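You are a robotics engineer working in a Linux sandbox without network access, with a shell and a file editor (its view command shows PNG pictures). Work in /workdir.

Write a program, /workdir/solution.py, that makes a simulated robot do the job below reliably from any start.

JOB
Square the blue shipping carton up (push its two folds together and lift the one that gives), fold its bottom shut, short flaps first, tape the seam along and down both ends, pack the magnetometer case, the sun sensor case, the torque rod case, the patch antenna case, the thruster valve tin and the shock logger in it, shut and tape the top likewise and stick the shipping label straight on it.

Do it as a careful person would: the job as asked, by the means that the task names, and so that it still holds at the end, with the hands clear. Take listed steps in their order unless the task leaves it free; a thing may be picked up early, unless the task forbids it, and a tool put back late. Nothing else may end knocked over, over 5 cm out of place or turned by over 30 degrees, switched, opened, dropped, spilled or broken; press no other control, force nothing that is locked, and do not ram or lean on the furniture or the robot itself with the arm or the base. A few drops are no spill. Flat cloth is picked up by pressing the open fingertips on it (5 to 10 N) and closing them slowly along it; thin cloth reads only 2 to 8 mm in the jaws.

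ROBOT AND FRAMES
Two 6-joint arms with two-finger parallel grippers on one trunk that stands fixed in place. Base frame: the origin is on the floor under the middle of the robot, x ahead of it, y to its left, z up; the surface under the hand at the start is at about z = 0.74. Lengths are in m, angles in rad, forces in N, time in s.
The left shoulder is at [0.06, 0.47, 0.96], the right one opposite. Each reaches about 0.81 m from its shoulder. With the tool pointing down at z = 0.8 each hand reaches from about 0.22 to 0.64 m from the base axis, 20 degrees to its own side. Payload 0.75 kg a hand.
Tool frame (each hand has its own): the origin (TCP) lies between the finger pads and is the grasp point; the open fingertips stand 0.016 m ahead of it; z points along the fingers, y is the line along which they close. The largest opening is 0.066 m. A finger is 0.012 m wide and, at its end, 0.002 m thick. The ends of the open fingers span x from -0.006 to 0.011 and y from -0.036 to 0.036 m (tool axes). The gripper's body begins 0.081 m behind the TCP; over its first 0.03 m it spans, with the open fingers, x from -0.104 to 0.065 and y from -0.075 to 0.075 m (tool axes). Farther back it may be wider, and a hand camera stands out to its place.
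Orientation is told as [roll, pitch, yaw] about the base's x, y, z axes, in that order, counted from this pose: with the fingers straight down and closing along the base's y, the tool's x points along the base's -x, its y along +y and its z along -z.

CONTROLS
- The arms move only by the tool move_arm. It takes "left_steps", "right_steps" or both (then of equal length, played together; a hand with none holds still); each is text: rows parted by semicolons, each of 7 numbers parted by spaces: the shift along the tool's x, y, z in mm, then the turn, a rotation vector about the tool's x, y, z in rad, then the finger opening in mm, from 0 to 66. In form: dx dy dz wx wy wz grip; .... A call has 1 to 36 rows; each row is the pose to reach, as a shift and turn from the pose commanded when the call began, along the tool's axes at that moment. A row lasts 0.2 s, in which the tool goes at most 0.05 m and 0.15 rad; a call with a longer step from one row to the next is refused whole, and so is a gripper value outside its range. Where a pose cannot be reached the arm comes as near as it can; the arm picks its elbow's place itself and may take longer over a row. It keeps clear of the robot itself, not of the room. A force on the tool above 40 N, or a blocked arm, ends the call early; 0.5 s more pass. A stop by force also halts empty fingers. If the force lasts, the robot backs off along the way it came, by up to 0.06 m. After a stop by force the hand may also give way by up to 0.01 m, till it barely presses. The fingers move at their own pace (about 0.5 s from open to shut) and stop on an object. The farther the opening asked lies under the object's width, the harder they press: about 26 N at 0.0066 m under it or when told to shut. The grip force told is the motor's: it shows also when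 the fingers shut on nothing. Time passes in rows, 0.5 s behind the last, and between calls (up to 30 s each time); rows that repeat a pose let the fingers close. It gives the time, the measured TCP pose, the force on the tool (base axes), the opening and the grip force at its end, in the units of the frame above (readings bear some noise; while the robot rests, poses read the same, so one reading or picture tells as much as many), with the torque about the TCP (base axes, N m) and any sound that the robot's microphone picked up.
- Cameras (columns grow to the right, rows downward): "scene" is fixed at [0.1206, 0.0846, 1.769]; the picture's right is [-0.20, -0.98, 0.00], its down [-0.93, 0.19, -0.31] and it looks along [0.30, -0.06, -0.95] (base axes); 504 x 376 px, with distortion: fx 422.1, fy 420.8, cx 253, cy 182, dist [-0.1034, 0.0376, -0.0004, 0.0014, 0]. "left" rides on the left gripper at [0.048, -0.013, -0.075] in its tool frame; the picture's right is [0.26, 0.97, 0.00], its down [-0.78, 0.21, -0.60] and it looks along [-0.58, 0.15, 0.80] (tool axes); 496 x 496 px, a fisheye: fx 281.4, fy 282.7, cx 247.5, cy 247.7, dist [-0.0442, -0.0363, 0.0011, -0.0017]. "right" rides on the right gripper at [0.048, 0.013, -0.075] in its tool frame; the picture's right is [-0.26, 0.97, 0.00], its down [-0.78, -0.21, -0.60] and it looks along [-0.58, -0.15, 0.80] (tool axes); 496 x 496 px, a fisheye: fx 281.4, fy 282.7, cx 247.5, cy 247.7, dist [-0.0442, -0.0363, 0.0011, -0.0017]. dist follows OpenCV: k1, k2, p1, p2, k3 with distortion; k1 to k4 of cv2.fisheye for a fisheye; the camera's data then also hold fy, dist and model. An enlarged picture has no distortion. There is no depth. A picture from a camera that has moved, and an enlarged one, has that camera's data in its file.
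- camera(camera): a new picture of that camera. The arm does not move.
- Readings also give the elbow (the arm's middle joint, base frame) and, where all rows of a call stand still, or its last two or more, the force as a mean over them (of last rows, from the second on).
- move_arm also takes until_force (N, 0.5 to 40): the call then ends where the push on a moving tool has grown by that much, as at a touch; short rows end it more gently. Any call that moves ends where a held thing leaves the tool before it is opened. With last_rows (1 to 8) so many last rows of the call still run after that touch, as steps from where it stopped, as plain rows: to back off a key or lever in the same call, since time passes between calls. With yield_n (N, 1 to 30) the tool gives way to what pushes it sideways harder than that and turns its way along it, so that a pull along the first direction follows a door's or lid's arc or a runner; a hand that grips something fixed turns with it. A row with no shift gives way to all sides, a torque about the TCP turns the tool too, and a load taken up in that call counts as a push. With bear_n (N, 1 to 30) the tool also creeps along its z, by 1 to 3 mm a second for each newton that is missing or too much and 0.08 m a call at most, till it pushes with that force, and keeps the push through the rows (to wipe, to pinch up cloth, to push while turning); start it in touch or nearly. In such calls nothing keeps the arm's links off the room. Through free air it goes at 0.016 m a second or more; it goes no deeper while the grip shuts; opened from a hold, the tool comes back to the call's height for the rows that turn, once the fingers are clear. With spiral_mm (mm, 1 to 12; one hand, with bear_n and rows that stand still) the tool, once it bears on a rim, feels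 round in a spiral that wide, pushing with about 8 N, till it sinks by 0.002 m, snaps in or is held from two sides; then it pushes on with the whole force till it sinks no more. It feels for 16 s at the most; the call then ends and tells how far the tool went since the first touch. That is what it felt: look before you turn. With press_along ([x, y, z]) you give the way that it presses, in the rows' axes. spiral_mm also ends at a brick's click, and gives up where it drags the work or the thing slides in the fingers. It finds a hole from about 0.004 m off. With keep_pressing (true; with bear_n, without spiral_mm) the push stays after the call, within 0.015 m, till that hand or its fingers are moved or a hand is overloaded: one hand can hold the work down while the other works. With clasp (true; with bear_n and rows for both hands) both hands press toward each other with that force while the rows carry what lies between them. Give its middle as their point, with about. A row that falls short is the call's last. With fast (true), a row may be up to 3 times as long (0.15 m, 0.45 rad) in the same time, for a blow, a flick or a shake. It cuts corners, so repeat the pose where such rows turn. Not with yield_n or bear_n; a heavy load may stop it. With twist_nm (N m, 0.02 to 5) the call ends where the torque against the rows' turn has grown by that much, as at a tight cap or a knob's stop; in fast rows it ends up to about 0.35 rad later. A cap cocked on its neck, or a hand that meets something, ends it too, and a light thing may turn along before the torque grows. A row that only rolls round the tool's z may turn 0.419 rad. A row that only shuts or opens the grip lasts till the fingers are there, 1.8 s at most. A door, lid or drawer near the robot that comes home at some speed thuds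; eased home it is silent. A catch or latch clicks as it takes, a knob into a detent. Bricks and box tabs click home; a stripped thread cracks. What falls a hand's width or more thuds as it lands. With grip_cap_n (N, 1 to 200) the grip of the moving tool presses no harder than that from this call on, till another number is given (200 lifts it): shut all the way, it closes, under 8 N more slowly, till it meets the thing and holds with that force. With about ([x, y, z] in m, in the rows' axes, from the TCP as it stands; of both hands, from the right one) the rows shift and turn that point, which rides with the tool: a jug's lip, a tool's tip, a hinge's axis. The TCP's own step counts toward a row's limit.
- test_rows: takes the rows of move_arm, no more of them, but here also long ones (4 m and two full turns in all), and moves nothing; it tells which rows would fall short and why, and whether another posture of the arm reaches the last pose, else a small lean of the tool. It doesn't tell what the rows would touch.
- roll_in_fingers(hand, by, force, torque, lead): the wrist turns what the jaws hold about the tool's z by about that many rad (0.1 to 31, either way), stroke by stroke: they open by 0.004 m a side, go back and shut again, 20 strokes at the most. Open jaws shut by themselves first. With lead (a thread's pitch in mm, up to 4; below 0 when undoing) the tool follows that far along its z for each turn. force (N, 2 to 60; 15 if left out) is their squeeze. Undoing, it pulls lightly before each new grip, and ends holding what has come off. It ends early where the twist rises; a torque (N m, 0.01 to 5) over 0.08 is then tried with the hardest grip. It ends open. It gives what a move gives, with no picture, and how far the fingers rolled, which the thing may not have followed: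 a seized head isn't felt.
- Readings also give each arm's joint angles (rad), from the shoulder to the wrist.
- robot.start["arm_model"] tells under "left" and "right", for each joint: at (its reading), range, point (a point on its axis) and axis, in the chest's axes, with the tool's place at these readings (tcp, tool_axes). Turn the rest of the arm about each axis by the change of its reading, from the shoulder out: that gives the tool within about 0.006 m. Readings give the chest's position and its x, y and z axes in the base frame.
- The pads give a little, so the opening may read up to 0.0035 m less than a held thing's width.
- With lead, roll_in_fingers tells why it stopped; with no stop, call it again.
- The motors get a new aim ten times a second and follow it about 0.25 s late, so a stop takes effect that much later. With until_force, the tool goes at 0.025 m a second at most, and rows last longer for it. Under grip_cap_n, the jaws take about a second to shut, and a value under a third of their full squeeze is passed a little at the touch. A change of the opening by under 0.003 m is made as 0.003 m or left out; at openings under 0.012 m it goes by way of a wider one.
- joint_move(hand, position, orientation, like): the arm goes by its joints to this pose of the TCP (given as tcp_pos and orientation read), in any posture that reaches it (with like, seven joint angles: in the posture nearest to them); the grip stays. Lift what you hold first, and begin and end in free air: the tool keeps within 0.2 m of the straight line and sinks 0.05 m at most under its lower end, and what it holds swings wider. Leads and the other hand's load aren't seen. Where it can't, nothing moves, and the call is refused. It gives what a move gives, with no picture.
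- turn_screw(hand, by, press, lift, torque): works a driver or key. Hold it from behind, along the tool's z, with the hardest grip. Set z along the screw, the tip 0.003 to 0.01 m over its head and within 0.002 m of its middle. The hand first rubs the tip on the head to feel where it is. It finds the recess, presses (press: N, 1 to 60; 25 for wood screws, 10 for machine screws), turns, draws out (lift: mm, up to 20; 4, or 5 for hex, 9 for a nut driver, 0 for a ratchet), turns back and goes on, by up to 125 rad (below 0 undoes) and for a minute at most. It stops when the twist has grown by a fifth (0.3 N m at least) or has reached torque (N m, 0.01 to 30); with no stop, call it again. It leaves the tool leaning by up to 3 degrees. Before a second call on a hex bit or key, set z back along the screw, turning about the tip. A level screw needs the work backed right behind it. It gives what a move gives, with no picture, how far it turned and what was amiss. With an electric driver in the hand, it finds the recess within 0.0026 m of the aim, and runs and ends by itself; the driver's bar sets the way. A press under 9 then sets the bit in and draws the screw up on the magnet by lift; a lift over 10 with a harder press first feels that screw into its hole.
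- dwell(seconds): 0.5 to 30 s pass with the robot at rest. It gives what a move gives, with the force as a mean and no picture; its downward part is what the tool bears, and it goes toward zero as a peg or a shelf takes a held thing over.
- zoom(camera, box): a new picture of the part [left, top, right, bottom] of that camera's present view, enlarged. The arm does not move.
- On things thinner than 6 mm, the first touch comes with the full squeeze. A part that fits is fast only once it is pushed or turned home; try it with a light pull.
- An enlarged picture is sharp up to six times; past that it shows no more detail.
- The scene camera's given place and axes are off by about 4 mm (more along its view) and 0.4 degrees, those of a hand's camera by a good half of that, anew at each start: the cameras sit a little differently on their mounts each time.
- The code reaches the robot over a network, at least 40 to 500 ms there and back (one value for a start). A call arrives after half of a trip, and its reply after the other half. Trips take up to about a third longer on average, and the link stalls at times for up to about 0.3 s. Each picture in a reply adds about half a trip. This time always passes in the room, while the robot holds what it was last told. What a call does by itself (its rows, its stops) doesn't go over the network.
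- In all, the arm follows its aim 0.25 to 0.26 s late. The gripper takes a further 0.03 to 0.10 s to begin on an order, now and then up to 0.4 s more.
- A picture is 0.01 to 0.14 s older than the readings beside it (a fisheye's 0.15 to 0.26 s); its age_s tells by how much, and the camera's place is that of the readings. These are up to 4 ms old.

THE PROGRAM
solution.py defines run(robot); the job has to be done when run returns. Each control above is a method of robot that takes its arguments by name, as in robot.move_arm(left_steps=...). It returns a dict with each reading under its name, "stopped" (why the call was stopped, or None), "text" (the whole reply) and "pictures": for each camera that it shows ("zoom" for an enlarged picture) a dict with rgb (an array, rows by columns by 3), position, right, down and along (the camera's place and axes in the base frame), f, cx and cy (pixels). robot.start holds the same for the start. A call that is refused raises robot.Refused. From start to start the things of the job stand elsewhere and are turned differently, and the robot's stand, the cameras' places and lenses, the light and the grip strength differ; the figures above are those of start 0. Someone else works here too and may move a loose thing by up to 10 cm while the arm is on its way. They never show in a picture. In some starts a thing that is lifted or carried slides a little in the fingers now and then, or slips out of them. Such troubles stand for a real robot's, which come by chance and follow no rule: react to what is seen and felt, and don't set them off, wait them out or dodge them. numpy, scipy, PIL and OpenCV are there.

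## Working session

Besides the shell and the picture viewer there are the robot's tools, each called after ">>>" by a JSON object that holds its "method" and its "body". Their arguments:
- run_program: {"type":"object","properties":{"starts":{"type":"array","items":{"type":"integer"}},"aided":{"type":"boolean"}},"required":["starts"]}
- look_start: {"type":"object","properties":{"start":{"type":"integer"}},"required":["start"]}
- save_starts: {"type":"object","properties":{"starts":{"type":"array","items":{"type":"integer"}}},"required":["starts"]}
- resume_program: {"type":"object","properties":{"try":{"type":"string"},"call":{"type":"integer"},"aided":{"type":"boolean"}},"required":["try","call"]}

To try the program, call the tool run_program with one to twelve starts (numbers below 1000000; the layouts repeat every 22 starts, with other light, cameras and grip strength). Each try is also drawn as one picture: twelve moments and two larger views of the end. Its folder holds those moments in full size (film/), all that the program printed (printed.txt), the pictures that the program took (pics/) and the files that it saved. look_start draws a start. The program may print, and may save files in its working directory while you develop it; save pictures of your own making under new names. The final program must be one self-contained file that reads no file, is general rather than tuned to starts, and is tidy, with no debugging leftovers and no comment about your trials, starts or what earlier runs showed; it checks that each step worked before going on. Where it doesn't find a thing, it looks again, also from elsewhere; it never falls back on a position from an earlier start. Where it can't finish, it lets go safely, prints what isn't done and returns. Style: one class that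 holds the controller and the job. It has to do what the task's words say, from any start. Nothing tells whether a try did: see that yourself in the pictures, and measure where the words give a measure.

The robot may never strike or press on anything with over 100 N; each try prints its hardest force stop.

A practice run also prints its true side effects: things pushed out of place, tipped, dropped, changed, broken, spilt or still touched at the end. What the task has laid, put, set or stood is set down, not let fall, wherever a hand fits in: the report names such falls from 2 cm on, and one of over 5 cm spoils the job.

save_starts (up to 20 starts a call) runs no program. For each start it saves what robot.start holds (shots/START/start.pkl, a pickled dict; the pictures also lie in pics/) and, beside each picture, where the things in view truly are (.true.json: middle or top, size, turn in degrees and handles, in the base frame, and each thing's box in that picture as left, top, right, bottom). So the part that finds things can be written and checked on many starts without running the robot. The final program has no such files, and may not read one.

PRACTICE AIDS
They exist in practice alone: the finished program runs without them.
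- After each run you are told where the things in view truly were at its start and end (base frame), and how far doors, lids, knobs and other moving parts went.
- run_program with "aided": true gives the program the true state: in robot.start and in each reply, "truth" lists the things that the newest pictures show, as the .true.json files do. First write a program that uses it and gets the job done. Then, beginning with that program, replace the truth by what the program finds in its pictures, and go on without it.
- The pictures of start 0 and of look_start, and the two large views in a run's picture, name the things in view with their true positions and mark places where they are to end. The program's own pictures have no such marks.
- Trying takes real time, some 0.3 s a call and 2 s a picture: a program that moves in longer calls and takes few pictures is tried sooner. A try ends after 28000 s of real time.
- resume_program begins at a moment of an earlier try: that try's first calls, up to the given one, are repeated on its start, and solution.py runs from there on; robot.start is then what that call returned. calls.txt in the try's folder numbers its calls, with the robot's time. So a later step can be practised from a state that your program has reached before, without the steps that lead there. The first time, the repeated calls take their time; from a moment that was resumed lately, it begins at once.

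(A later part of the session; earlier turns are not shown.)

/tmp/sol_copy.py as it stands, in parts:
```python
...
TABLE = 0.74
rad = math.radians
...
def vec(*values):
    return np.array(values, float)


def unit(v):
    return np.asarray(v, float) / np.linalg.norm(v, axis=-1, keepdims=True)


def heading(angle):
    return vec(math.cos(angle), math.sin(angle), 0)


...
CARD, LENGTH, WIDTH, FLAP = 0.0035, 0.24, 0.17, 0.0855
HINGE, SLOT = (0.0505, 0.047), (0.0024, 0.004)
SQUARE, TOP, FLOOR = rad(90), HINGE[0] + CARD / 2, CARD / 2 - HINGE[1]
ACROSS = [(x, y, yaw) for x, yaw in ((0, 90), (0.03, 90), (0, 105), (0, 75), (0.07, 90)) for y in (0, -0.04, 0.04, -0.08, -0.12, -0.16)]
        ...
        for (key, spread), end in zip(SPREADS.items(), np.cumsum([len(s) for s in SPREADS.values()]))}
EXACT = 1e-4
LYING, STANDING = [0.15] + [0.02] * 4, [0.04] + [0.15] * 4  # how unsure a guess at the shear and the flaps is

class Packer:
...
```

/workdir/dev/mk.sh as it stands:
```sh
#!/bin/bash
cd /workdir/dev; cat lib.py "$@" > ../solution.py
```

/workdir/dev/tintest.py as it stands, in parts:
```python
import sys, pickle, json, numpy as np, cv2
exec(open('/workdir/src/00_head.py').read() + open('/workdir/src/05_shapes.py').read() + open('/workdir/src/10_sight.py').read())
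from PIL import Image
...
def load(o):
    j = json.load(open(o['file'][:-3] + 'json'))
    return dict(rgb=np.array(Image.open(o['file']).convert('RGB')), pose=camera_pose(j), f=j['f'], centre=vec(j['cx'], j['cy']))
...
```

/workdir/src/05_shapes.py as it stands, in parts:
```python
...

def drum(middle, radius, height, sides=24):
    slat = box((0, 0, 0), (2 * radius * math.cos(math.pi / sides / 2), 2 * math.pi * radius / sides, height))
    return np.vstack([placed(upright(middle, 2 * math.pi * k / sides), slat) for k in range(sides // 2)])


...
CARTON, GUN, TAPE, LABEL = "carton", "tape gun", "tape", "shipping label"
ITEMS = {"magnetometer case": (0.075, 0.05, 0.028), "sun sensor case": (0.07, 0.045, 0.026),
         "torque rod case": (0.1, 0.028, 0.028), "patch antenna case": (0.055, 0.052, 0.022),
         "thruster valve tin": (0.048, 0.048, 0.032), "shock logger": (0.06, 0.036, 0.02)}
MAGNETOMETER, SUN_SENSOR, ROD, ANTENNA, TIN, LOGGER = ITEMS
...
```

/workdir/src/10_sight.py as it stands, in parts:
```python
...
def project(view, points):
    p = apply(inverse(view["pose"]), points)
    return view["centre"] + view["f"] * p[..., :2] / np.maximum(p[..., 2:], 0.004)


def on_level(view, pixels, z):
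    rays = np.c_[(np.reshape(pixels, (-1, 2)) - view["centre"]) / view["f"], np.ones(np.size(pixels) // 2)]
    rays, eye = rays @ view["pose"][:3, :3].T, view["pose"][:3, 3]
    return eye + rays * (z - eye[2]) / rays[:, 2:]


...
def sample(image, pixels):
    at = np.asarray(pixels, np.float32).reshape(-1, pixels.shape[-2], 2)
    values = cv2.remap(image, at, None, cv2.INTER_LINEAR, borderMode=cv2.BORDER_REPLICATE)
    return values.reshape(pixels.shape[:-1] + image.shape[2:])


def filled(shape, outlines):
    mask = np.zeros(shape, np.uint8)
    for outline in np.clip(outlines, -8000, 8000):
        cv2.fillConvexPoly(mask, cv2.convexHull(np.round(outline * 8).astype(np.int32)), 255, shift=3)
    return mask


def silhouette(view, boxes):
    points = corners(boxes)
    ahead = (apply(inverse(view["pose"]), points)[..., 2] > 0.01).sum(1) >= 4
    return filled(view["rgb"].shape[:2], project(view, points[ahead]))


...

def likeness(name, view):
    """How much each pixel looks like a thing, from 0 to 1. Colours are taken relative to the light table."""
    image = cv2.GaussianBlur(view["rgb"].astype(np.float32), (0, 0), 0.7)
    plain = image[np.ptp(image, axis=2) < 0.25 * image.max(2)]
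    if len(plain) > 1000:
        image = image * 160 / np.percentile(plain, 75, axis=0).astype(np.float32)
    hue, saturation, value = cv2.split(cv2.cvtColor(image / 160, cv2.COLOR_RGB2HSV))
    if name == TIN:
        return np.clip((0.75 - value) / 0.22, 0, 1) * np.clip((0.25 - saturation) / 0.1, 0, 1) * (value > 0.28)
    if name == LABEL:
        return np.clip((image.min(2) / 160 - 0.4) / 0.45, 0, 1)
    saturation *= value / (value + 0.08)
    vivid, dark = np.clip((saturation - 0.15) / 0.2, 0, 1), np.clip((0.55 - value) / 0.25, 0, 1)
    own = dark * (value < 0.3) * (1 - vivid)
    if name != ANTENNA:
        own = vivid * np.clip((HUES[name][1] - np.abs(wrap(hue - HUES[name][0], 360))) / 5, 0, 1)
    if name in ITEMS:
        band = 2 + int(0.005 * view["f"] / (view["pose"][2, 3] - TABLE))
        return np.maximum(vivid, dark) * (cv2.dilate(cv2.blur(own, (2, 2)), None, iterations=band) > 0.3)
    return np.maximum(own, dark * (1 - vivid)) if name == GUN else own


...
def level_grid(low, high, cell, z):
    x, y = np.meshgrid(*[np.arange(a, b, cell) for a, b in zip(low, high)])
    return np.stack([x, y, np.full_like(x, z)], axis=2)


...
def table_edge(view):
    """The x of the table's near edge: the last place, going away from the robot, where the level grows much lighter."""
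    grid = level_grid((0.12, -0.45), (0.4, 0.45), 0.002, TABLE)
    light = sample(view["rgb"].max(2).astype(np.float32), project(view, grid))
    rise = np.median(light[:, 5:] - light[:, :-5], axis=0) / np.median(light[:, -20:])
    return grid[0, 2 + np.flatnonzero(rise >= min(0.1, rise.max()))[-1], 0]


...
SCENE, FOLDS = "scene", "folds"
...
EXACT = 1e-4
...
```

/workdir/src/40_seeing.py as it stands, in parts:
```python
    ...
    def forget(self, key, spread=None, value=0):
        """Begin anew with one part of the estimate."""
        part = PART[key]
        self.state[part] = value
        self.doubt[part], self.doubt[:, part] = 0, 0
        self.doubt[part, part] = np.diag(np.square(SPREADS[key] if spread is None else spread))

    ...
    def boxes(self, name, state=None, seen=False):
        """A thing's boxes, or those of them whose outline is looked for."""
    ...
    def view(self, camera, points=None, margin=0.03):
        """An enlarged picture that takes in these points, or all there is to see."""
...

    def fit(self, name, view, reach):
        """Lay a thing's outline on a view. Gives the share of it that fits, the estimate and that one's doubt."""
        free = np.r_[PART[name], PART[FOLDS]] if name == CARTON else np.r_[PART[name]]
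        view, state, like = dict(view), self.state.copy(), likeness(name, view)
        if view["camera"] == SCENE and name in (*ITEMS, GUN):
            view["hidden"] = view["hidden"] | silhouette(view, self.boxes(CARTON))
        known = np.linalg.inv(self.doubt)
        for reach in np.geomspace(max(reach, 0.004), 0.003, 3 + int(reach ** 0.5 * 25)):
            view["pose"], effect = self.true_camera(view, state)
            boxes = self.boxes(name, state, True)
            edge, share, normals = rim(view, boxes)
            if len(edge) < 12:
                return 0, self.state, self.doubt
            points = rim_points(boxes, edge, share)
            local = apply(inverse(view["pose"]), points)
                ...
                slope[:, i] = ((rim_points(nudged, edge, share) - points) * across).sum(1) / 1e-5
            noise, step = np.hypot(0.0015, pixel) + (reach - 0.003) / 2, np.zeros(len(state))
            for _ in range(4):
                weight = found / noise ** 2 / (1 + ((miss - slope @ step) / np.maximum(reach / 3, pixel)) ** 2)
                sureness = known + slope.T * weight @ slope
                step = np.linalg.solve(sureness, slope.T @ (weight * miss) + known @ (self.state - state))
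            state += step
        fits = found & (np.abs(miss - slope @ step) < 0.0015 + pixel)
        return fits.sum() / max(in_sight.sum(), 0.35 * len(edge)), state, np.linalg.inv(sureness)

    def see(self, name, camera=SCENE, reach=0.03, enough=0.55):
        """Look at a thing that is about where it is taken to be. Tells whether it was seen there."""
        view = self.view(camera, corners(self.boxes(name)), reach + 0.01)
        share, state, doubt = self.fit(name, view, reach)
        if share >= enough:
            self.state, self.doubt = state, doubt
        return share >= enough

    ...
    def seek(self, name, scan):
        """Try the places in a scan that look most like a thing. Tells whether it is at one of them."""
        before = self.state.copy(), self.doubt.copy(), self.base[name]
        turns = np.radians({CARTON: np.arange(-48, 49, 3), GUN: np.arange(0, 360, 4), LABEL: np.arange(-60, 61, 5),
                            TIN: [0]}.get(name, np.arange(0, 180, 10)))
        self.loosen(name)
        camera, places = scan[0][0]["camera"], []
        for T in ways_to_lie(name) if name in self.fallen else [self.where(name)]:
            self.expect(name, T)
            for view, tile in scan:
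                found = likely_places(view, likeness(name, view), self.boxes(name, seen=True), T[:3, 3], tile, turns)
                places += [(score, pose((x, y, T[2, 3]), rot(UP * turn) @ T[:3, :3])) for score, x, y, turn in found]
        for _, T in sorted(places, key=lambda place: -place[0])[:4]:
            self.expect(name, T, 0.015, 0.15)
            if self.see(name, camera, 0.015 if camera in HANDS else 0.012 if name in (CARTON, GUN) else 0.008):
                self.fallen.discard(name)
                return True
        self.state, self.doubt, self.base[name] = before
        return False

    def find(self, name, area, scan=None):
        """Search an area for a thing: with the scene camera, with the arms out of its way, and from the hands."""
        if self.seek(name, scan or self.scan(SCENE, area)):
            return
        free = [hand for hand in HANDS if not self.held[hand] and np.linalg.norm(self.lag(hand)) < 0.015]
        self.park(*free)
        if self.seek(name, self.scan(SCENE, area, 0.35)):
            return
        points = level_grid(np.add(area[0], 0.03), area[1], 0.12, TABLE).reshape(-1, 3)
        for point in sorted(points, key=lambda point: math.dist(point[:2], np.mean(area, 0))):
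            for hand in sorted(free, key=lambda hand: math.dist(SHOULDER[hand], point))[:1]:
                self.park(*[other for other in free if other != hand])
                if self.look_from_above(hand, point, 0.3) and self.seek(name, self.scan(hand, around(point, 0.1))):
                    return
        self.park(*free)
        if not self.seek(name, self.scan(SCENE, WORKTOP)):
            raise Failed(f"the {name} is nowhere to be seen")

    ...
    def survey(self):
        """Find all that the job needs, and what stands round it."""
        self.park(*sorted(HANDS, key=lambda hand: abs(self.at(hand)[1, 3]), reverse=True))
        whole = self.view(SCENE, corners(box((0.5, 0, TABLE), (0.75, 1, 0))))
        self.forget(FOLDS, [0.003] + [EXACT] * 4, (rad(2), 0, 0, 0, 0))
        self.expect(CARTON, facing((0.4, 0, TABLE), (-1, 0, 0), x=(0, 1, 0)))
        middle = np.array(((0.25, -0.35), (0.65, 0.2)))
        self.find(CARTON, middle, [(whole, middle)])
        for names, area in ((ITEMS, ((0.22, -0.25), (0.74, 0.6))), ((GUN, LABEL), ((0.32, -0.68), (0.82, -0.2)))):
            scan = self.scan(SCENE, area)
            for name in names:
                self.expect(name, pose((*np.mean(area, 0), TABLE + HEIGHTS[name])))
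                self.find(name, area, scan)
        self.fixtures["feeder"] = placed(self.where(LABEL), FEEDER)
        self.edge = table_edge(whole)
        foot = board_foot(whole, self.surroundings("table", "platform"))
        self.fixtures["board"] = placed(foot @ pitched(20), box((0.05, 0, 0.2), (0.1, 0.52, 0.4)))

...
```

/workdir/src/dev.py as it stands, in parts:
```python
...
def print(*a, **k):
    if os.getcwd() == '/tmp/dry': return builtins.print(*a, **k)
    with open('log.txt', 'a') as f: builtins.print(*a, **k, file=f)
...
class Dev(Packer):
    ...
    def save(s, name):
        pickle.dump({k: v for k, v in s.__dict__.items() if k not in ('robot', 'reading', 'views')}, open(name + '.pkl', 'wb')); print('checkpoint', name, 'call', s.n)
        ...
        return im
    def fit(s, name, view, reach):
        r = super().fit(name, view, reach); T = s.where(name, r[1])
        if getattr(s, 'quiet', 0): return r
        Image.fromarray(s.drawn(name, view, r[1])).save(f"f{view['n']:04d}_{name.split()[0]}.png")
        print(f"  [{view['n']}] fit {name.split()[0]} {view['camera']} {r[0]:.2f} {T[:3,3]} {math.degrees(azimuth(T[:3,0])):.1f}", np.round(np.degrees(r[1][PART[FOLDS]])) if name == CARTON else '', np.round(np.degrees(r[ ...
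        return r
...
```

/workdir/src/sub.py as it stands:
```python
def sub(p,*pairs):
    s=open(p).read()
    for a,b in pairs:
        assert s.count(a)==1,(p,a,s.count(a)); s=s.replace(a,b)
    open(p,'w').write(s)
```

View /tmp/a.png

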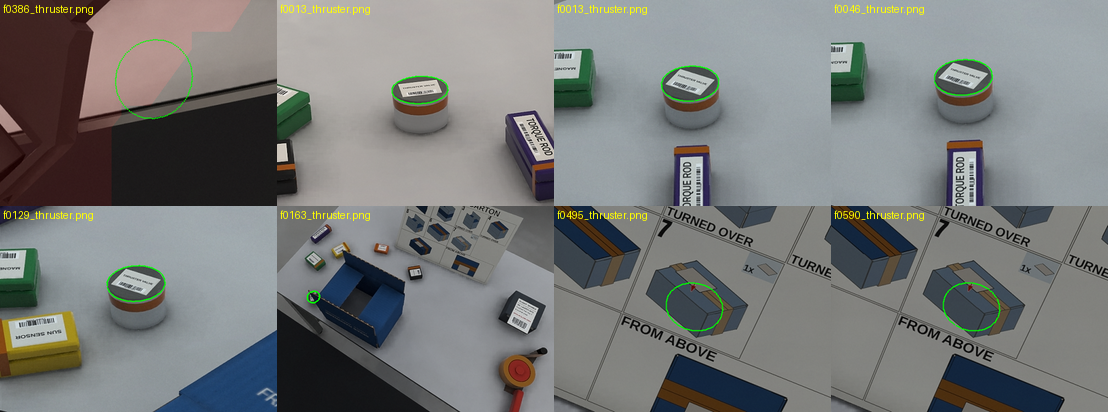

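```bash
cd /workdir/src; cat 00_head.py | sed -n 1,120p; cat y.py yr.py drop.py mk.sh
```

```text
"""Square up, tape, pack and label a shipping carton with two arms.

Poses are 4 x 4 matrices in the base frame. A hand's pose is that of the point between its fingertips.
"""
import itertools
import math
import re

import cv2
import numpy as np
from scipy.sparse.csgraph import dijkstra
from scipy.spatial.distance import cdist
from scipy.spatial.transform import Rotation

LEFT, RIGHT = HANDS = ("left", "right")
OTHER, SIDES = {LEFT: RIGHT, RIGHT: LEFT}, ((LEFT, 1), (RIGHT, -1))
UP = np.array([0.0, 0.0, 1.0])
TABLE = 0.74
rad = math.radians


class Failed(Exception):
    """A step of the job could not be done."""


# ---------------------------------------------------------------- geometry

def vec(*values):
    return np.array(values, float)


def unit(v):
    return np.asarray(v, float) / np.linalg.norm(v, axis=-1, keepdims=True)


def heading(angle):
    return vec(math.cos(angle), math.sin(angle), 0)


def azimuth(v):
    return math.atan2(v[1], v[0])


def wrap(angle, period=2 * math.pi):
    return (angle + period / 2) % period - period / 2


def rot(rotvec):
    return cv2.Rodrigues(np.asarray(rotvec, float))[0]


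def rotvec(R):
    return Rotation.from_matrix(R).as_rotvec()


def pose(p=(0, 0, 0), R=None):
    T = np.eye(4)
    T[:3, 3] = p
    if R is not None:
        T[:3, :3] = R
    return T


def facing(p, z, x=None, y=None):
    """The pose at p with this z axis and with its x or y axis as near as can be to the one given."""
    z = unit(z)
    x = unit(np.cross(y if x is None else np.cross(z, x), z))
    return pose(p, np.column_stack([x, np.cross(z, x), z]))


def upright(p, yaw):
    return pose(p, rot(UP * yaw))


def apply(T, points):
    return np.asarray(points, float) @ T[:3, :3].T + T[:3, 3]


def inverse(T):
    return pose(-T[:3, :3].T @ T[:3, 3], T[:3, :3].T)


def shifted(T, by):
    return pose(by) @ T


def backed(T, by):
    """The hand pose drawn back along its fingers."""
    return T @ pose((0, 0, -by))


def pitched(degrees):
    return pose(R=rot((0, rad(degrees), 0)))


def rolled(degrees):
    return pose(R=rot((rad(degrees), 0, 0)))


def turned(T, by, about):
    R = rot(by)
    return pose(about - R @ about, R) @ T


def blend(A, B, t):
    return pose(A[:3, 3] + (B[:3, 3] - A[:3, 3]) * t, A[:3, :3] @ rot(rotvec(A[:3, :3].T @ B[:3, :3]) * t))


def pointing(p, toward, tilt, **axis):
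    """A hand at p whose fingers point down, but tilted by so many degrees toward a level direction."""
    return facing(p, toward * math.sin(rad(tilt)) - UP * math.cos(rad(tilt)), **axis)


def apart(A, B):
    """Distance and angle between two poses."""
    return np.linalg.norm(B[:3, 3] - A[:3, 3]), np.linalg.norm(rotvec(A[:3, :3].T @ B[:3, :3]))


# ---------------------------------------------------------------- the arms
# Joints: azimuth, shoulder, elbow, forearm roll, wrist bend, tool roll; right-handed on both arms.
def run(robot, first=0, load=None, last=99):
    def go(s):
        for i, (words, *step) in list(enumerate(s.steps()))[first:last + 1]:
            print('==', i, words); ok = s.attempt(*step); s.told(); s.checkpoint('s%d' % i)
            if not ok:
                print('NOT DONE', words); builtins.print('NOT DONE', words)
                if step[0] != s.return_gun: break
            if i in (4, 6, 7, 15): T = s.where(CARTON); print('NOTE %.2f,%.2f,%d' % (*T[:2, 3], round(math.degrees(azimuth(T[:3, 0])))), '')
            if i == 13: s.park(*HANDS)
            if i in (6, 13, 15, 17): s.shot('p%02d' % i, SCENE, s.where(CARTON)[:3, 3] + UP * 0.04, 0.17)
        s.attempt(s.clear_hands)
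    stages(robot, go, load=load)

_run = run
def run(robot):
    for f in sorted(glob.glob('/workdir/runs/*/s[0-9]*.pkl'))[::-1]:
        d = pickle.load(open(f, 'rb'))
        if 'last' in d and np.allclose(d['last'][1:], np.r_[robot.start['left_tcp_pos'], robot.start['right_tcp_pos']], atol=0.002) and -1 < robot.start['time'] - d['last'][0] < 12:
            k = int(re.search(r's(\d+).pkl', f).group(1)); return _run(robot, k + 1, 's%d' % k, k + MORE)
    builtins.print('no checkpoint')
def run(robot):
    def go(s):
        s.survey(); s.calibrate(); s.gunlog = 1; s.told('first')
        s.lower_flaps = SQUARE; s.expect_carton(s.spots([(0, -0.1, 145)])[0], [90] * 5)
        k = int(abs(robot.start['left_tcp_pos'][0]) * 1e4)
        st = dict(n=0, which=k % 2, at=(k // 2) % 9); print('PLAN', st)
        swing, move = s.swing, s.move
        def dropping(paths, *a, **kw):
            s.move = move; p = paths[RIGHT][:st['at']]
            if p: move({RIGHT: p}, *a, **kw)
            s.set_grip({RIGHT: 0.034}); s.set_grip({RIGHT: 0})
        def sw(goal):
            if st['n'] == st['which']: s.move = dropping
            st['n'] += 1; swing(goal)
        s.swing = sw
        cl = s.clear_hands
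        def clear():
            cl(); s.shot('g%03d' % s.n, SCENE, (0.42, -0.42, 0.76), 0.25); s.told('cleared')
        s.clear_hands = clear
        print('take', s.attempt(s.take_gun)); print('return', s.attempt(s.return_gun)); s.attempt(s.clear_hands)
    stages(robot, go)
#!/bin/bash
cd /workdir/src; cat [0-8][0-9]_*.py dev.py tr.py "$@" > ../solution.py
```

```bash
cd /workdir/src; python3 - <<'E'
from sub import sub
sub('10_sight.py',
('''def likeness(name, view):
''', '''def circle(middle, radius):
    return middle + [radius * heading(turn) for turn in np.radians(np.arange(0, 360, 10))]


def tin_lids(view, image):
    """The middles of the grey lids that bear a white label of the tin's size. Shade and mirrorings hide a lid's own edge."""
    z, light = TABLE + ITEMS[TIN][2], image.min(2)
    scale = view["f"] / math.dist(on_level(view, np.divide(light.shape[::-1], 2), z)[0], view["pose"][:3, 3])
    fine, close, wide = [np.ones((1 + 2 * round(size * scale / 2),) * 2, np.uint8) for size in (0.004, 0.012, 0.04)]
    ground = cv2.morphologyEx(cv2.morphologyEx(light, cv2.MORPH_CLOSE, fine), cv2.MORPH_OPEN, wide)
    white = (light > 0.72 * cv2.dilate(light, close)) & (light > 1.35 * ground)
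    for outline in cv2.findContours(np.uint8(white), cv2.RETR_LIST, cv2.CHAIN_APPROX_SIMPLE)[0]:
        middle, sides, _ = cv2.minAreaRect(np.float32(on_level(view, outline, z)[:, :2] * 1000))
        if np.allclose(sorted(sides), (24, 34), atol=4.5):
            middle = vec(*np.divide(middle, 1000), z)
            lid = sample(image, project(view, circle(middle, 0.022))) / np.percentile(sample(light, outline[:, 0]), 90)
            if 0.25 < np.median(lid.max(1)) < 0.58 and np.median(np.ptp(lid, axis=1)) < 0.2:
                yield middle


def likeness(name, view):
'''),
('''        return np.clip((0.75 - value) / 0.22, 0, 1) * np.clip((0.25 - saturation) / 0.1, 0, 1) * (value > 0.28)
''', '''        grey = np.clip((0.75 - value) / 0.22, 0, 1) * np.clip((0.25 - saturation) / 0.1, 0, 1) * (value > 0.28)
        for middle in tin_lids(view, image):
            lid, near = [filled(grey.shape, [project(view, circle(middle, radius))]) > 0 for radius in (0.024, 0.036)]
            grey[near] = lid[near]
        return grey
'''))
sub('40_seeing.py',
('''    def fit(self, name, view, reach):
        """Lay a thing's outline on a view. Gives the share of it that fits, the estimate and that one's doubt."""
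''', '''    def fit(self, name, view, reach, shown=0.35):
        """Lay a thing's outline, of which at least some share has to be shown, on a view.

        Gives the share of it that fits, the estimate and that one's doubt.
        """
'''),
('''            view["hidden"] = view["hidden"] | silhouette(view, self.boxes(CARTON))
''', '''            view["hidden"] = view["hidden"] | silhouette(view, grown(self.boxes(CARTON), 0.003))
'''),
('max(in_sight.sum(), 0.35 * len(edge))', 'max(in_sight.sum(), shown * len(edge))'),
('''    def see(self, name, camera=SCENE, reach=0.03, enough=0.55):''', '''    def see(self, name, camera=SCENE, reach=0.03, enough=0.55, shown=0.35):'''),
('''self.fit(name, view, reach)
        if share >= enough''', '''self.fit(name, view, reach, shown)
        if share >= enough'''),
('''@ T[:3, :3])) for score, x, y, turn in found]
''', '''@ T[:3, :3])) for score, x, y, turn in found
                           if x > self.edge]
'''),
('''            if self.see(name, camera, 0.015 if camera in HANDS else 0.012 if name in (CARTON, GUN) else 0.008):
''', '''            reach = 0.015 if camera in HANDS else 0.012 if name in (CARTON, GUN) else 0.008
            if self.see(name, camera, reach, shown=0.35 if name == CARTON else 0.8):
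'''),
('''        points = level_grid(np.add(area[0], 0.03), area[1], 0.12, TABLE)''', '''        points = level_grid(np.maximum(area[0], (self.edge, -1)) + 0.03, area[1], 0.12, TABLE)'''),
('''        self.forget(FOLDS, [0.003] + [EXACT] * 4, (rad(2), 0, 0, 0, 0))
''', '''        self.edge = table_edge(whole)
        self.forget(FOLDS, [0.003] + [EXACT] * 4, (rad(2), 0, 0, 0, 0))
'''),
('''FEEDER)
        self.edge = table_edge(whole)
''', '''FEEDER)
'''))
sub('05_shapes.py', ('''def drum(''', '''def grown(boxes, by):
    return np.concatenate([boxes[:, :1], boxes[:, 1:] + unit(boxes[:, 1:]) * by], axis=1)


def drum('''))
sub('dev.py', ('''    def fit(s, name, view, reach):
        r = super().fit(name, view, reach)''', '''    def fit(s, name, view, reach, *a):
        r = super().fit(name, view, reach, *a)'''))
E
grep -n "def fit\|\.fit\b\|def see\|enough" *.py; cd ../dev; cat > tin3.py <<'E'
from tintest import *
import time
n = 0; D = []
for o in S:
    v = load(o); im = cv2.GaussianBlur(v["rgb"].astype(np.float32), (0, 0), 0.7); t = time.time(); L = list(tin_lids(v, im)); t = time.time() - t
    near = [m for m in L if math.dist(m[:2], o['at'][:2]) < 0.035]
    if o['share'] > 0.44 and o['at'][1] > -0.6 and not near: print('MISS', o['file'], o['cam'], o['share'])
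    if t > 0.3: print('slow', t, o['file'])
    if near and o['share'] > 0.9 and o['cam'] != 'scene' and n < 8 or '107_start60/pics/453' in o['file'] or '107_start60/pics/469' in o['file'] or near and o['share'] > 0.9 and n in range(8, 14):
        a = v['rgb'].copy(); n += 1
        for u in project(v, circle(near[0], 0.024)): cv2.circle(a, tuple(np.round(u * 8).astype(int).tolist()), 12, (0, 255, 0), -1, shift=3)
        Image.fromarray(a).save('tin/%02d.png' % n)
E
python3 tin3.py; python3 mont.py 4 0.6 tin/0[1-8].png tin/1[3-6].png
```

```text
40_seeing.py:81:    def fit(self, name, view, reach, shown=0.35):
40_seeing.py:116:    def see(self, name, camera=SCENE, reach=0.03, enough=0.55, shown=0.35):
40_seeing.py:119:        share, state, doubt = self.fit(name, view, reach, shown)
40_seeing.py:120:        if share >= enough:
40_seeing.py:122:        return share >= enough
40_seeing.py:149:    def seek(self, name, scan):
40_seeing.py:212:    def see_guesses(self, guesses, spread=STANDING):
40_seeing.py:220:                fits.append((*self.fit(CARTON, view, 0.01 if search else 0.025), self.base[CARTON]))
40_seeing.py:234:            if self.fit(name, view, 0.008)[0] < 0.55:
50_square.py:18:    def see_lying(self):
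55_carry.py:24:    def see_carton(self, *flaps):
65_tape.py:4:    def see_held(self, name, hand, spread):
65_tape.py:115:    def see_gun(self):
dev.py:44:    def fit(s, name, view, reach, *a):
dev.py:45:        r = super().fit(name, view, reach, *a); T = s.where(name, r[1])
dry.py:24:Dev.__init__=init; Dev.fit=lambda s,n,v,r:(1,s.state.copy(),s.doubt.copy()); Dev.told=lambda s,t='':None
ychain.py:16:def seen(s): s.park(RIGHT); s.see_carton([90] * 4)
MISS /workdir/runs/100_start0/pics/439_zoom.png scene 0.48
MISS /workdir/runs/102_start32/pics/267_zoom.png scene 0.5
MISS /workdir/runs/107_start54/pics/451_zoom.png left 1.0
MISS /workdir/runs/107_start60/pics/196_zoom.png scene 0.88
```

View /tmp/a.png

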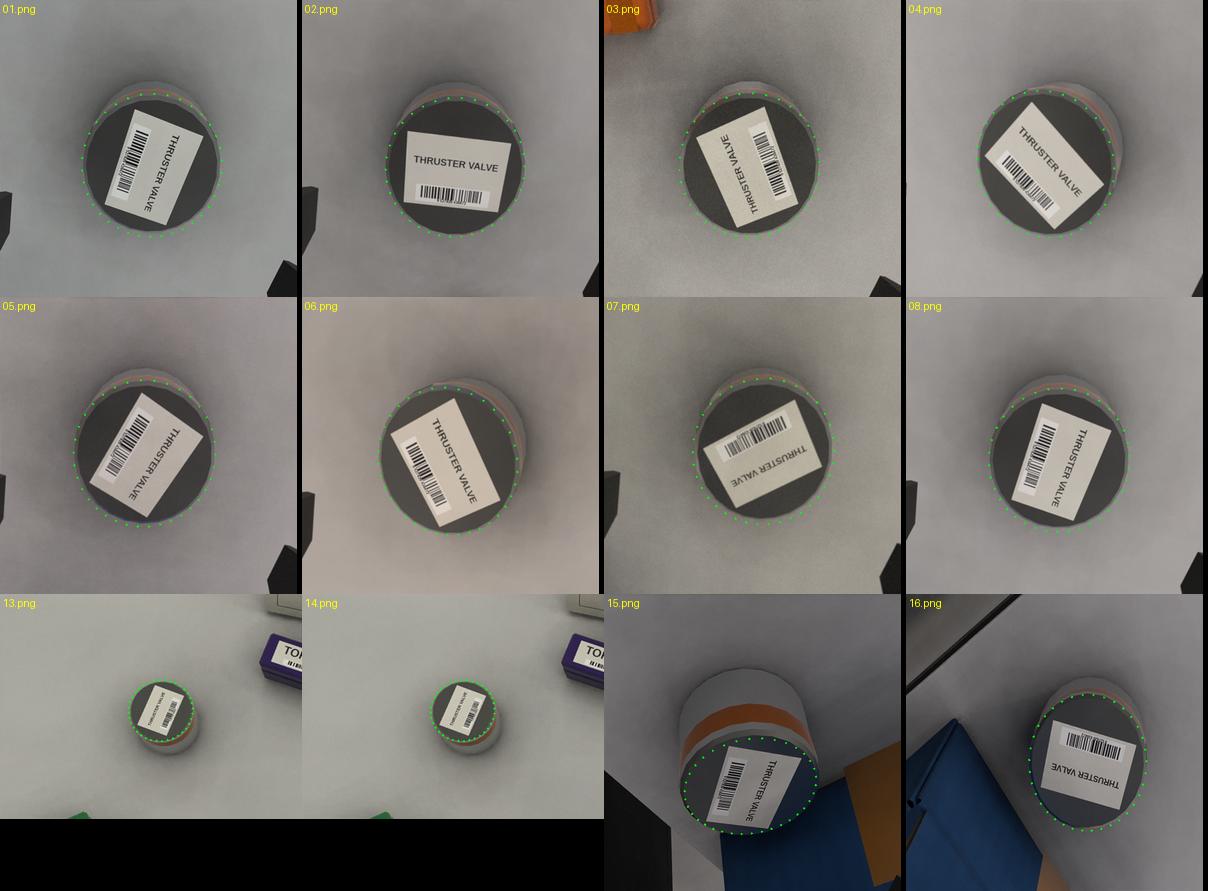

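```bash
cd /workdir/src; python3 - <<'E'
from sub import sub
sub('40_seeing.py',
('''        if view["camera"] == SCENE and name in (*ITEMS, GUN):
            view["hidden"] = view["hidden"] | silhouette(view, grown(self.boxes(CARTON), 0.003))
''', '''        if name in ITEMS or (name, view["camera"]) == (GUN, SCENE):
            before_it = self.boxes(CARTON)[slice(None) if view["camera"] == SCENE else UPPER_FLAPS]
            view["hidden"] = view["hidden"] | silhouette(view, grown(before_it, 0.003))
'''),
('reach=0.03, enough=0.55, shown=0.35', 'reach=0.03, shown=0.35'),
('if share >= enough:', 'if share >= ENOUGH:'), ('return share >= enough', 'return share >= ENOUGH'),
('self.fit(name, view, 0.008)[0] < 0.55', 'self.fit(name, view, 0.008)[0] < ENOUGH'))
sub('10_sight.py', ('EXACT = 1e-4\n', 'EXACT = 1e-4\nENOUGH = 0.55  # the share of its outline that has to fit for a thing to count as seen\n'))
sub('05_shapes.py', ('HINGE, SLOT = (0.0505, 0.047), (0.0024, 0.004)\n', 'HINGE, SLOT, UPPER_FLAPS = (0.0505, 0.047), (0.0024, 0.004), slice(1, None, 3)\n'))
sub('dry.py', ('Dev.fit=lambda s,n,v,r:', 'Dev.fit=lambda s,n,v,r,*a:'))
E
grep -n "1::3" *.py; cat dry.py dry_more.py dryall.sh; ./mk.sh y.py; cp ../solution.py /tmp/sol_copy.py; SOL=/tmp/sol_copy.py N=6 timeout 500 ./dryall.sh 0 5 13 16 2>&1 | tail; echo "MORE = 1" > /tmp/m.py; ./mk.sh y.py yr.py /tmp/m.py; grep -h "checkpoint s12" ../runs/107_start57/log.txt;  grep -h "checkpoint s11" ../runs/107_start60/log.txt
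```

```text
#!/usr/bin/env python3
# dry run of solution.py on an ideal robot that always sees what it expects: checks reach, clearance and row sizes
import sys, pickle, json, os, numpy as np
st=int(sys.argv[1]); os.environ['DRY']=f'start{st}'; exec(open(os.environ.get('SOL','/workdir/solution.py')).read())
S0=pickle.load(open(f'/workdir/shots/{st}/start.pkl','rb')); TR={t['name']:t for t in json.load(open(f'/workdir/shots/{st}/pics/000_scene.true.json'))['things']}
class R:
    class Refused(Exception): pass
    def __init__(s): s.start=dict(S0); s.t=0
    def rep(s):
        r={k:v for k,v in s.start.items() if k!='pictures'}; r.update(stopped=None,time=s.t,text=''); p=s.p
        for h in HANDS:
            if h not in p.joints: continue
            T=backed(forward(h,p.joints[h]),TIP); r[h+'_tcp_pos']=list(T[:3,3]); r[h+'_orientation']=list(Rotation.from_matrix(T[:3,:3]@FINGERS_DOWN).as_euler('xyz')); r[h+'_joint angles']=list(np.insert(p.joints[h]*JOINT_SIGN[h],2,0)); r[h+'_finger_gap']=p.grip[h]
        return r
    def move_arm(s,**k): s.t+=0.2*max(len(v.split(';')) for n,v in k.items() if 'steps' in n)+0.7; return s.rep()
    def joint_move(s,**k): return s.rep()
    def dwell(s,seconds): s.t+=seconds; return s.rep()
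    def zoom(s,camera,box):
        p=dict(s.start['pictures'][camera])
        if camera in HANDS: T=forward(camera,s.p.joints[camera])@s.p.mounts[camera]; p.update(position=T[:3,3],right=T[:3,0],down=T[:3,1],along=T[:3,2])
        return dict(s.rep(),pictures={'zoom':p})
_init=Dev.__init__
def init(s,robot,*a): robot.p=s; _init(s,robot,*a)
Dev.__init__=init; Dev.fit=lambda s,n,v,r,*a:(1,s.state.copy(),s.doubt.copy()); Dev.told=lambda s,t='':None
_send=Packer.send
def send(s,rows,**o):
    for h in rows:
        d=np.abs(np.diff([s.joints[h]]+[q for q,_ in rows[h]],axis=0)).max()
        if d>0.45: print('JUMP',h,d)
    return _send(s,rows,**o)
Packer.send=send
def survey(s):
    L=pickle.load(open('/workdir/dev/layouts.pkl','rb'))[st]; s.park(RIGHT,LEFT); x,y,a=L[CARTON]; u=-heading(rad(a)); s.forget(FOLDS,[.003]*5,(rad(2),0,0,0,0)); s.expect(CARTON,facing(vec(x,y,TABLE)-u*0.085,np.cross(UP,u),x=u))
    for n in (*ITEMS,GUN,LABEL): x,y,a=L[n]; s.expect(n,upright((x,y,TABLE+HEIGHTS[n]),rad(a+90*(n==LABEL))))
    s.fixtures['feeder']=placed(s.where(LABEL),FEEDER); s.edge=L['edge']; s.fixtures['board']=placed(upright((*L['foot'][:2],TABLE),L['foot'][2])@pose(R=rot((0,rad(20),0))),box((0.05,0,0.2),(0.1,0.52,0.4)))
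Dev.survey=survey; Dev.calibrate=lambda s:None
if len(sys.argv)<3: Dev.show=lambda s,t='':None
if os.path.exists('/workdir/src/dry_more.py'): exec(open('/workdir/src/dry_more.py').read())
os.makedirs('/tmp/dry',exist_ok=True); os.chdir('/tmp/dry'); r=R(); run(r); print('dry end',st,r.t)
import textwrap
_SRC=open(os.environ.get('SOL','/workdir/solution.py')).read()
def patch(name,*pairs):
    i=_SRC.index('    def '+name+'('); m=re.search(r'\n(    def |    # ---|\S)',_SRC[i+8:]); src=textwrap.dedent(_SRC[i:i+8+m.start()])
    for a,b in pairs:
        assert a in src,(name,a); src=src.replace(a,b)
    exec(src,globals()); setattr(Packer,name,globals()[name])
patch('lift_fold',(' and span() > LENGTH + WIDTH - 0.015',''),(' and 0.005 < before - span() < 0.024',''))
_roll=Packer.roll
Packer.roll=lambda s,*a,**k:_roll(s,*a,**k) or True
patch('press_roller',('(trails(point + inward * depth) - free > (0.009, 0.0004)).any()','trails(point + inward * depth) is not None and depth > 0.03'))
patch('tear_off',('return (sample','return True or (sample'))
patch('pick',('abs(self.gap(hand) - width) > 0.006','False'))
Packer.gap=lambda s,h:max(s.reading[h+'_finger_gap'],{GUN:0.0216,LABEL:0,None:0}.get(s.holding[h],min(ITEMS.get(s.holding[h],(0,0))[:2])))
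patch('take_gun',('abs(self.gap(RIGHT) - 0.022) > 0.004','False'))

Packer.upper_side=Dev.upper_side=lambda s,T: round(T[2,2])
#!/bin/bash
# dryall.sh [starts]: last lines of dry runs
for s in ${@:-0 1 2 3 4 5 6 7 8 9 10 11 12 13 14 15 16 17 18 19}; do echo $s; done | OMP_NUM_THREADS=1 OPENBLAS_NUM_THREADS=1 xargs -P2 -I{} sh -c '/workdir/src/dry.py {} > /tmp/dry/out{}.txt 2>&1'
for s in ${@:-0 1 2 3 4 5 6 7 8 9 10 11 12 13 14 15 16 17 18 19}; do echo "$s: $(grep '^==' /tmp/dry/out$s.txt | tail -1) $(grep -h 'Mishap\|Failed\|Error\|JUMP\|^NOTE' /tmp/dry/out$s.txt | head -${N:-3} | tr '\n' ' ') $(tail -1 /tmp/dry/out$s.txt | cut -c1-16)"; done
0: == 17 see that the label is straight NOTE 0.35,0.00,90  NOTE 0.35,-0.16,135  NOTE 0.35,0.00,90  NOTE 0.35,-0.10,145   dry end 0 1216.8
5: == 17 see that the label is straight NOTE 0.35,0.00,90  NOTE 0.35,-0.16,135  NOTE 0.35,0.04,90  NOTE 0.35,-0.10,145   dry end 5 1179.0
13: == 17 see that the label is straight NOTE 0.35,0.00,90  NOTE 0.35,-0.16,135  NOTE 0.35,0.00,90  NOTE 0.35,-0.10,145   dry end 13 1293.
16: == 17 see that the label is straight NOTE 0.35,0.00,90  NOTE 0.35,-0.16,135  NOTE 0.35,0.04,90  NOTE 0.35,-0.10,145   dry end 16 1277.
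checkpoint s12 call 436
checkpoint s11 call 397
```

>>> {"method": "resume_program", "body": {"try": "107_start57", "call": 436, "aided": true}}

```text
start 57: the program ran to its end; ended at 1156 s after 25 calls; force stops 0; side effects: none; picture: runs/108_start57/film.png
truly, at the start (base frame, m): blue shipping carton middle [0.42, -0.145, 0.742], turned -90.0 degrees; magnetometer case middle [0.44, 0.094, 0.754], turned -1.0 degrees; blue shipping carton inside top [0.375, -0.145, 0.828], turned -90.0 degrees; sun sensor case middle [0.282, 0.02, 0.753], turned 94.0 degrees; torque rod case middle [0.677, -0.176, 0.754], turned 80.0 degrees; patch antenna case middle [0.598, -0.082, 0.751], turned 155.0 degrees; thruster valve tin middle [0.552, 0.23, 0.756], turned 157.0 degrees; shock logger middle [0.469, 0.225, 0.75], turned 51.0 degrees; shipping label middle [0.685, -0.55, 0.815], turned -90.0 degrees; blue shipping carton front bottom flap middle [0.326, -0.145, 0.742], turned to 0.0 degrees (shut 90.0, open 0.0); blue shipping carton left bottom flap middle [0.33, -0.11, 0.749], turned to 0.0 degrees (shut 90.0, open 0.0); blue shipping carton left wall middle [0.42, -0.11, 0.749], turned to 2.0 degrees (shut 90.0, open 0.0); blue shipping carton back bottom flap middle [0.326, -0.315, 0.752], turned to 0.0 degrees (shut 90.0, open 0.0); blue shipping carton back wall middle [0.42, -0.315, 0.752], turned to 178.0 degrees (shut 90.0, open 0.0); blue shipping carton left top flap middle [0.51, -0.11, 0.749], turned to 0.0 degrees (shut 90.0, open 0.0); blue shipping carton front top flap middle [0.514, -0.145, 0.742], turned to 0.0 degrees (shut 90.0, open 0.0)
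truly, at the end (base frame, m): blue shipping carton middle [0.437, -0.004, 0.792], turned -89.0 degrees; magnetometer case middle [0.389, -0.073, 0.761], turned 86.0 degrees; blue shipping carton inside top [0.35, -0.004, 0.748], turned -89.0 degrees; sun sensor case middle [0.39, 0.004, 0.758], turned -89.0 degrees; torque rod case middle [0.312, -0.064, 0.761], turned -88.0 degrees; patch antenna case middle [0.388, 0.083, 0.758], turned 178.0 degrees; thruster valve tin middle [0.312, 0.014, 0.761], turned 124.0 degrees; shock logger middle [0.317, 0.083, 0.757], turned -97.0 degrees; shipping label middle [0.685, -0.55, 0.815], turned -90.0 degrees; red tape gun middle [0.43, -0.571, 0.769], turned 5.0 degrees
truly, parts that move: blue shipping carton front bottom flap turns from 90 (shut) to 0 (open) degrees: 0 at the start, -0.3 to 90.3 on the way, 90 at the end; blue shipping carton left bottom flap turns from 90 (shut) to 0 (open) degrees: 0 at the start, 0 to 151.4 on the way, 89.8 at the end; blue shipping carton left wall turns from 90 (shut) to 0 (open) degrees: 2 at the start, 2 to 135 on the way, 91.9 at the end; blue shipping carton back bottom flap turns from 90 (shut) to 0 (open) degrees: 0 at the start, -0.2 to 90.3 on the way, 90 at the end; blue shipping carton back wall turns from 90 (shut) to 0 (open) degrees: 178 at the start, 45 to 178 on the way, 88.1 at the end; blue shipping carton left top flap turns from 90 (shut) to 0 (open) degrees: 0 at the start, 0 to 0 on the way, 0 at the end; blue shipping carton front top flap turns from 90 (shut) to 0 (open) degrees: 0 at the start, -0.3 to 3.2 on the way, 0.2 at the end; blue shipping carton back top flap turns from 90 (shut) to 0 (open) degrees: 0 at the start, -2.2 to 1.6 on the way, 0.8 at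 the end
```

>>> {"method": "resume_program", "body": {"try": "107_start60", "call": 397, "aided": true}}

```text
start 60: the program ran to its end; ended at 985 s after 19 calls; force stops 0; side effects: none; picture: runs/109_start60/film.png
truly, at the start (base frame, m): magnetometer case middle [0.435, 0.313, 0.754], turned -99.0 degrees; blue shipping carton inside top [0.375, -0.105, 0.828], turned -82.0 degrees; sun sensor case middle [0.38, 0.136, 0.753], turned -87.0 degrees; torque rod case middle [0.483, 0.124, 0.754], turned 68.0 degrees; patch antenna case middle [0.617, -0.072, 0.751], turned 44.0 degrees; thruster valve tin middle [0.297, 0.206, 0.756], turned -136.0 degrees; shock logger middle [0.641, 0.111, 0.75], turned 110.0 degrees; shipping label middle [0.647, -0.507, 0.815], turned -89.0 degrees; blue shipping carton back bottom flap middle [0.348, -0.28, 0.752], turned to 0.0 degrees (shut 90.0, open 0.0); blue shipping carton back wall middle [0.441, -0.267, 0.752], turned to 178.0 degrees (shut 90.0, open 0.0); blue shipping carton front bottom flap middle [0.326, -0.111, 0.742], turned to 0.0 degrees (shut 90.0, open 0.0); blue shipping carton left bottom flap middle [0.325, -0.076, 0.749], turned to 0.0 degrees (shut 90.0, open 0.0); blue shipping carton left wall middle [0.414, -0.064, 0.749], turned to 2.0 degrees (shut 90.0, open 0.0); blue shipping carton back top flap middle [0.534, -0.255, 0.752], turned to 0.0 degrees (shut 90.0, open 0.0); blue shipping carton front top flap middle [0.512, -0.087, 0.742], turned to 0.0 degrees (shut 90.0, open 0.0); blue shipping carton left top flap middle [0.503, -0.052, 0.749], turned to 0.0 degrees (shut 90.0, open 0.0)
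truly, at the end (base frame, m): blue shipping carton middle [0.437, 0.04, 0.792], turned -89.0 degrees; magnetometer case middle [0.389, -0.035, 0.761], turned -93.0 degrees; blue shipping carton inside top [0.35, 0.038, 0.748], turned -89.0 degrees; sun sensor case middle [0.391, 0.049, 0.759], turned -86.0 degrees; torque rod case middle [0.321, -0.021, 0.761], turned 96.0 degrees; patch antenna case middle [0.388, 0.123, 0.758], turned 91.0 degrees; thruster valve tin middle [0.316, 0.059, 0.762], turned 94.0 degrees; shock logger middle [0.641, 0.111, 0.75], turned 110.0 degrees; shipping label middle [0.647, -0.507, 0.815], turned -89.0 degrees; red tape gun middle [0.418, -0.593, 0.769], turned 7.0 degrees
truly, parts that move: blue shipping carton back bottom flap turns from 90 (shut) to 0 (open) degrees: 0 at the start, 0 to 90.3 on the way, 90 at the end; blue shipping carton back wall turns from 90 (shut) to 0 (open) degrees: 178 at the start, 45 to 178 on the way, 88.1 at the end; blue shipping carton front bottom flap turns from 90 (shut) to 0 (open) degrees: 0 at the start, -0.6 to 90.3 on the way, 90 at the end; blue shipping carton left bottom flap turns from 90 (shut) to 0 (open) degrees: 0 at the start, 0 to 149.6 on the way, 89.8 at the end; blue shipping carton left wall turns from 90 (shut) to 0 (open) degrees: 2 at the start, 2 to 135 on the way, 91.9 at the end; blue shipping carton back top flap turns from 90 (shut) to 0 (open) degrees: 0 at the start, -1.2 to 1.9 on the way, 1.2 at the end; blue shipping carton front top flap turns from 90 (shut) to 0 (open) degrees: 0 at the start, 0 to 3.6 on the way, 0.4 at the end; blue shipping carton left top flap turns from 90 (shut) to 0 (open) degrees: 0 at the start, 0 to 0 on the way, -0 at the end
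```

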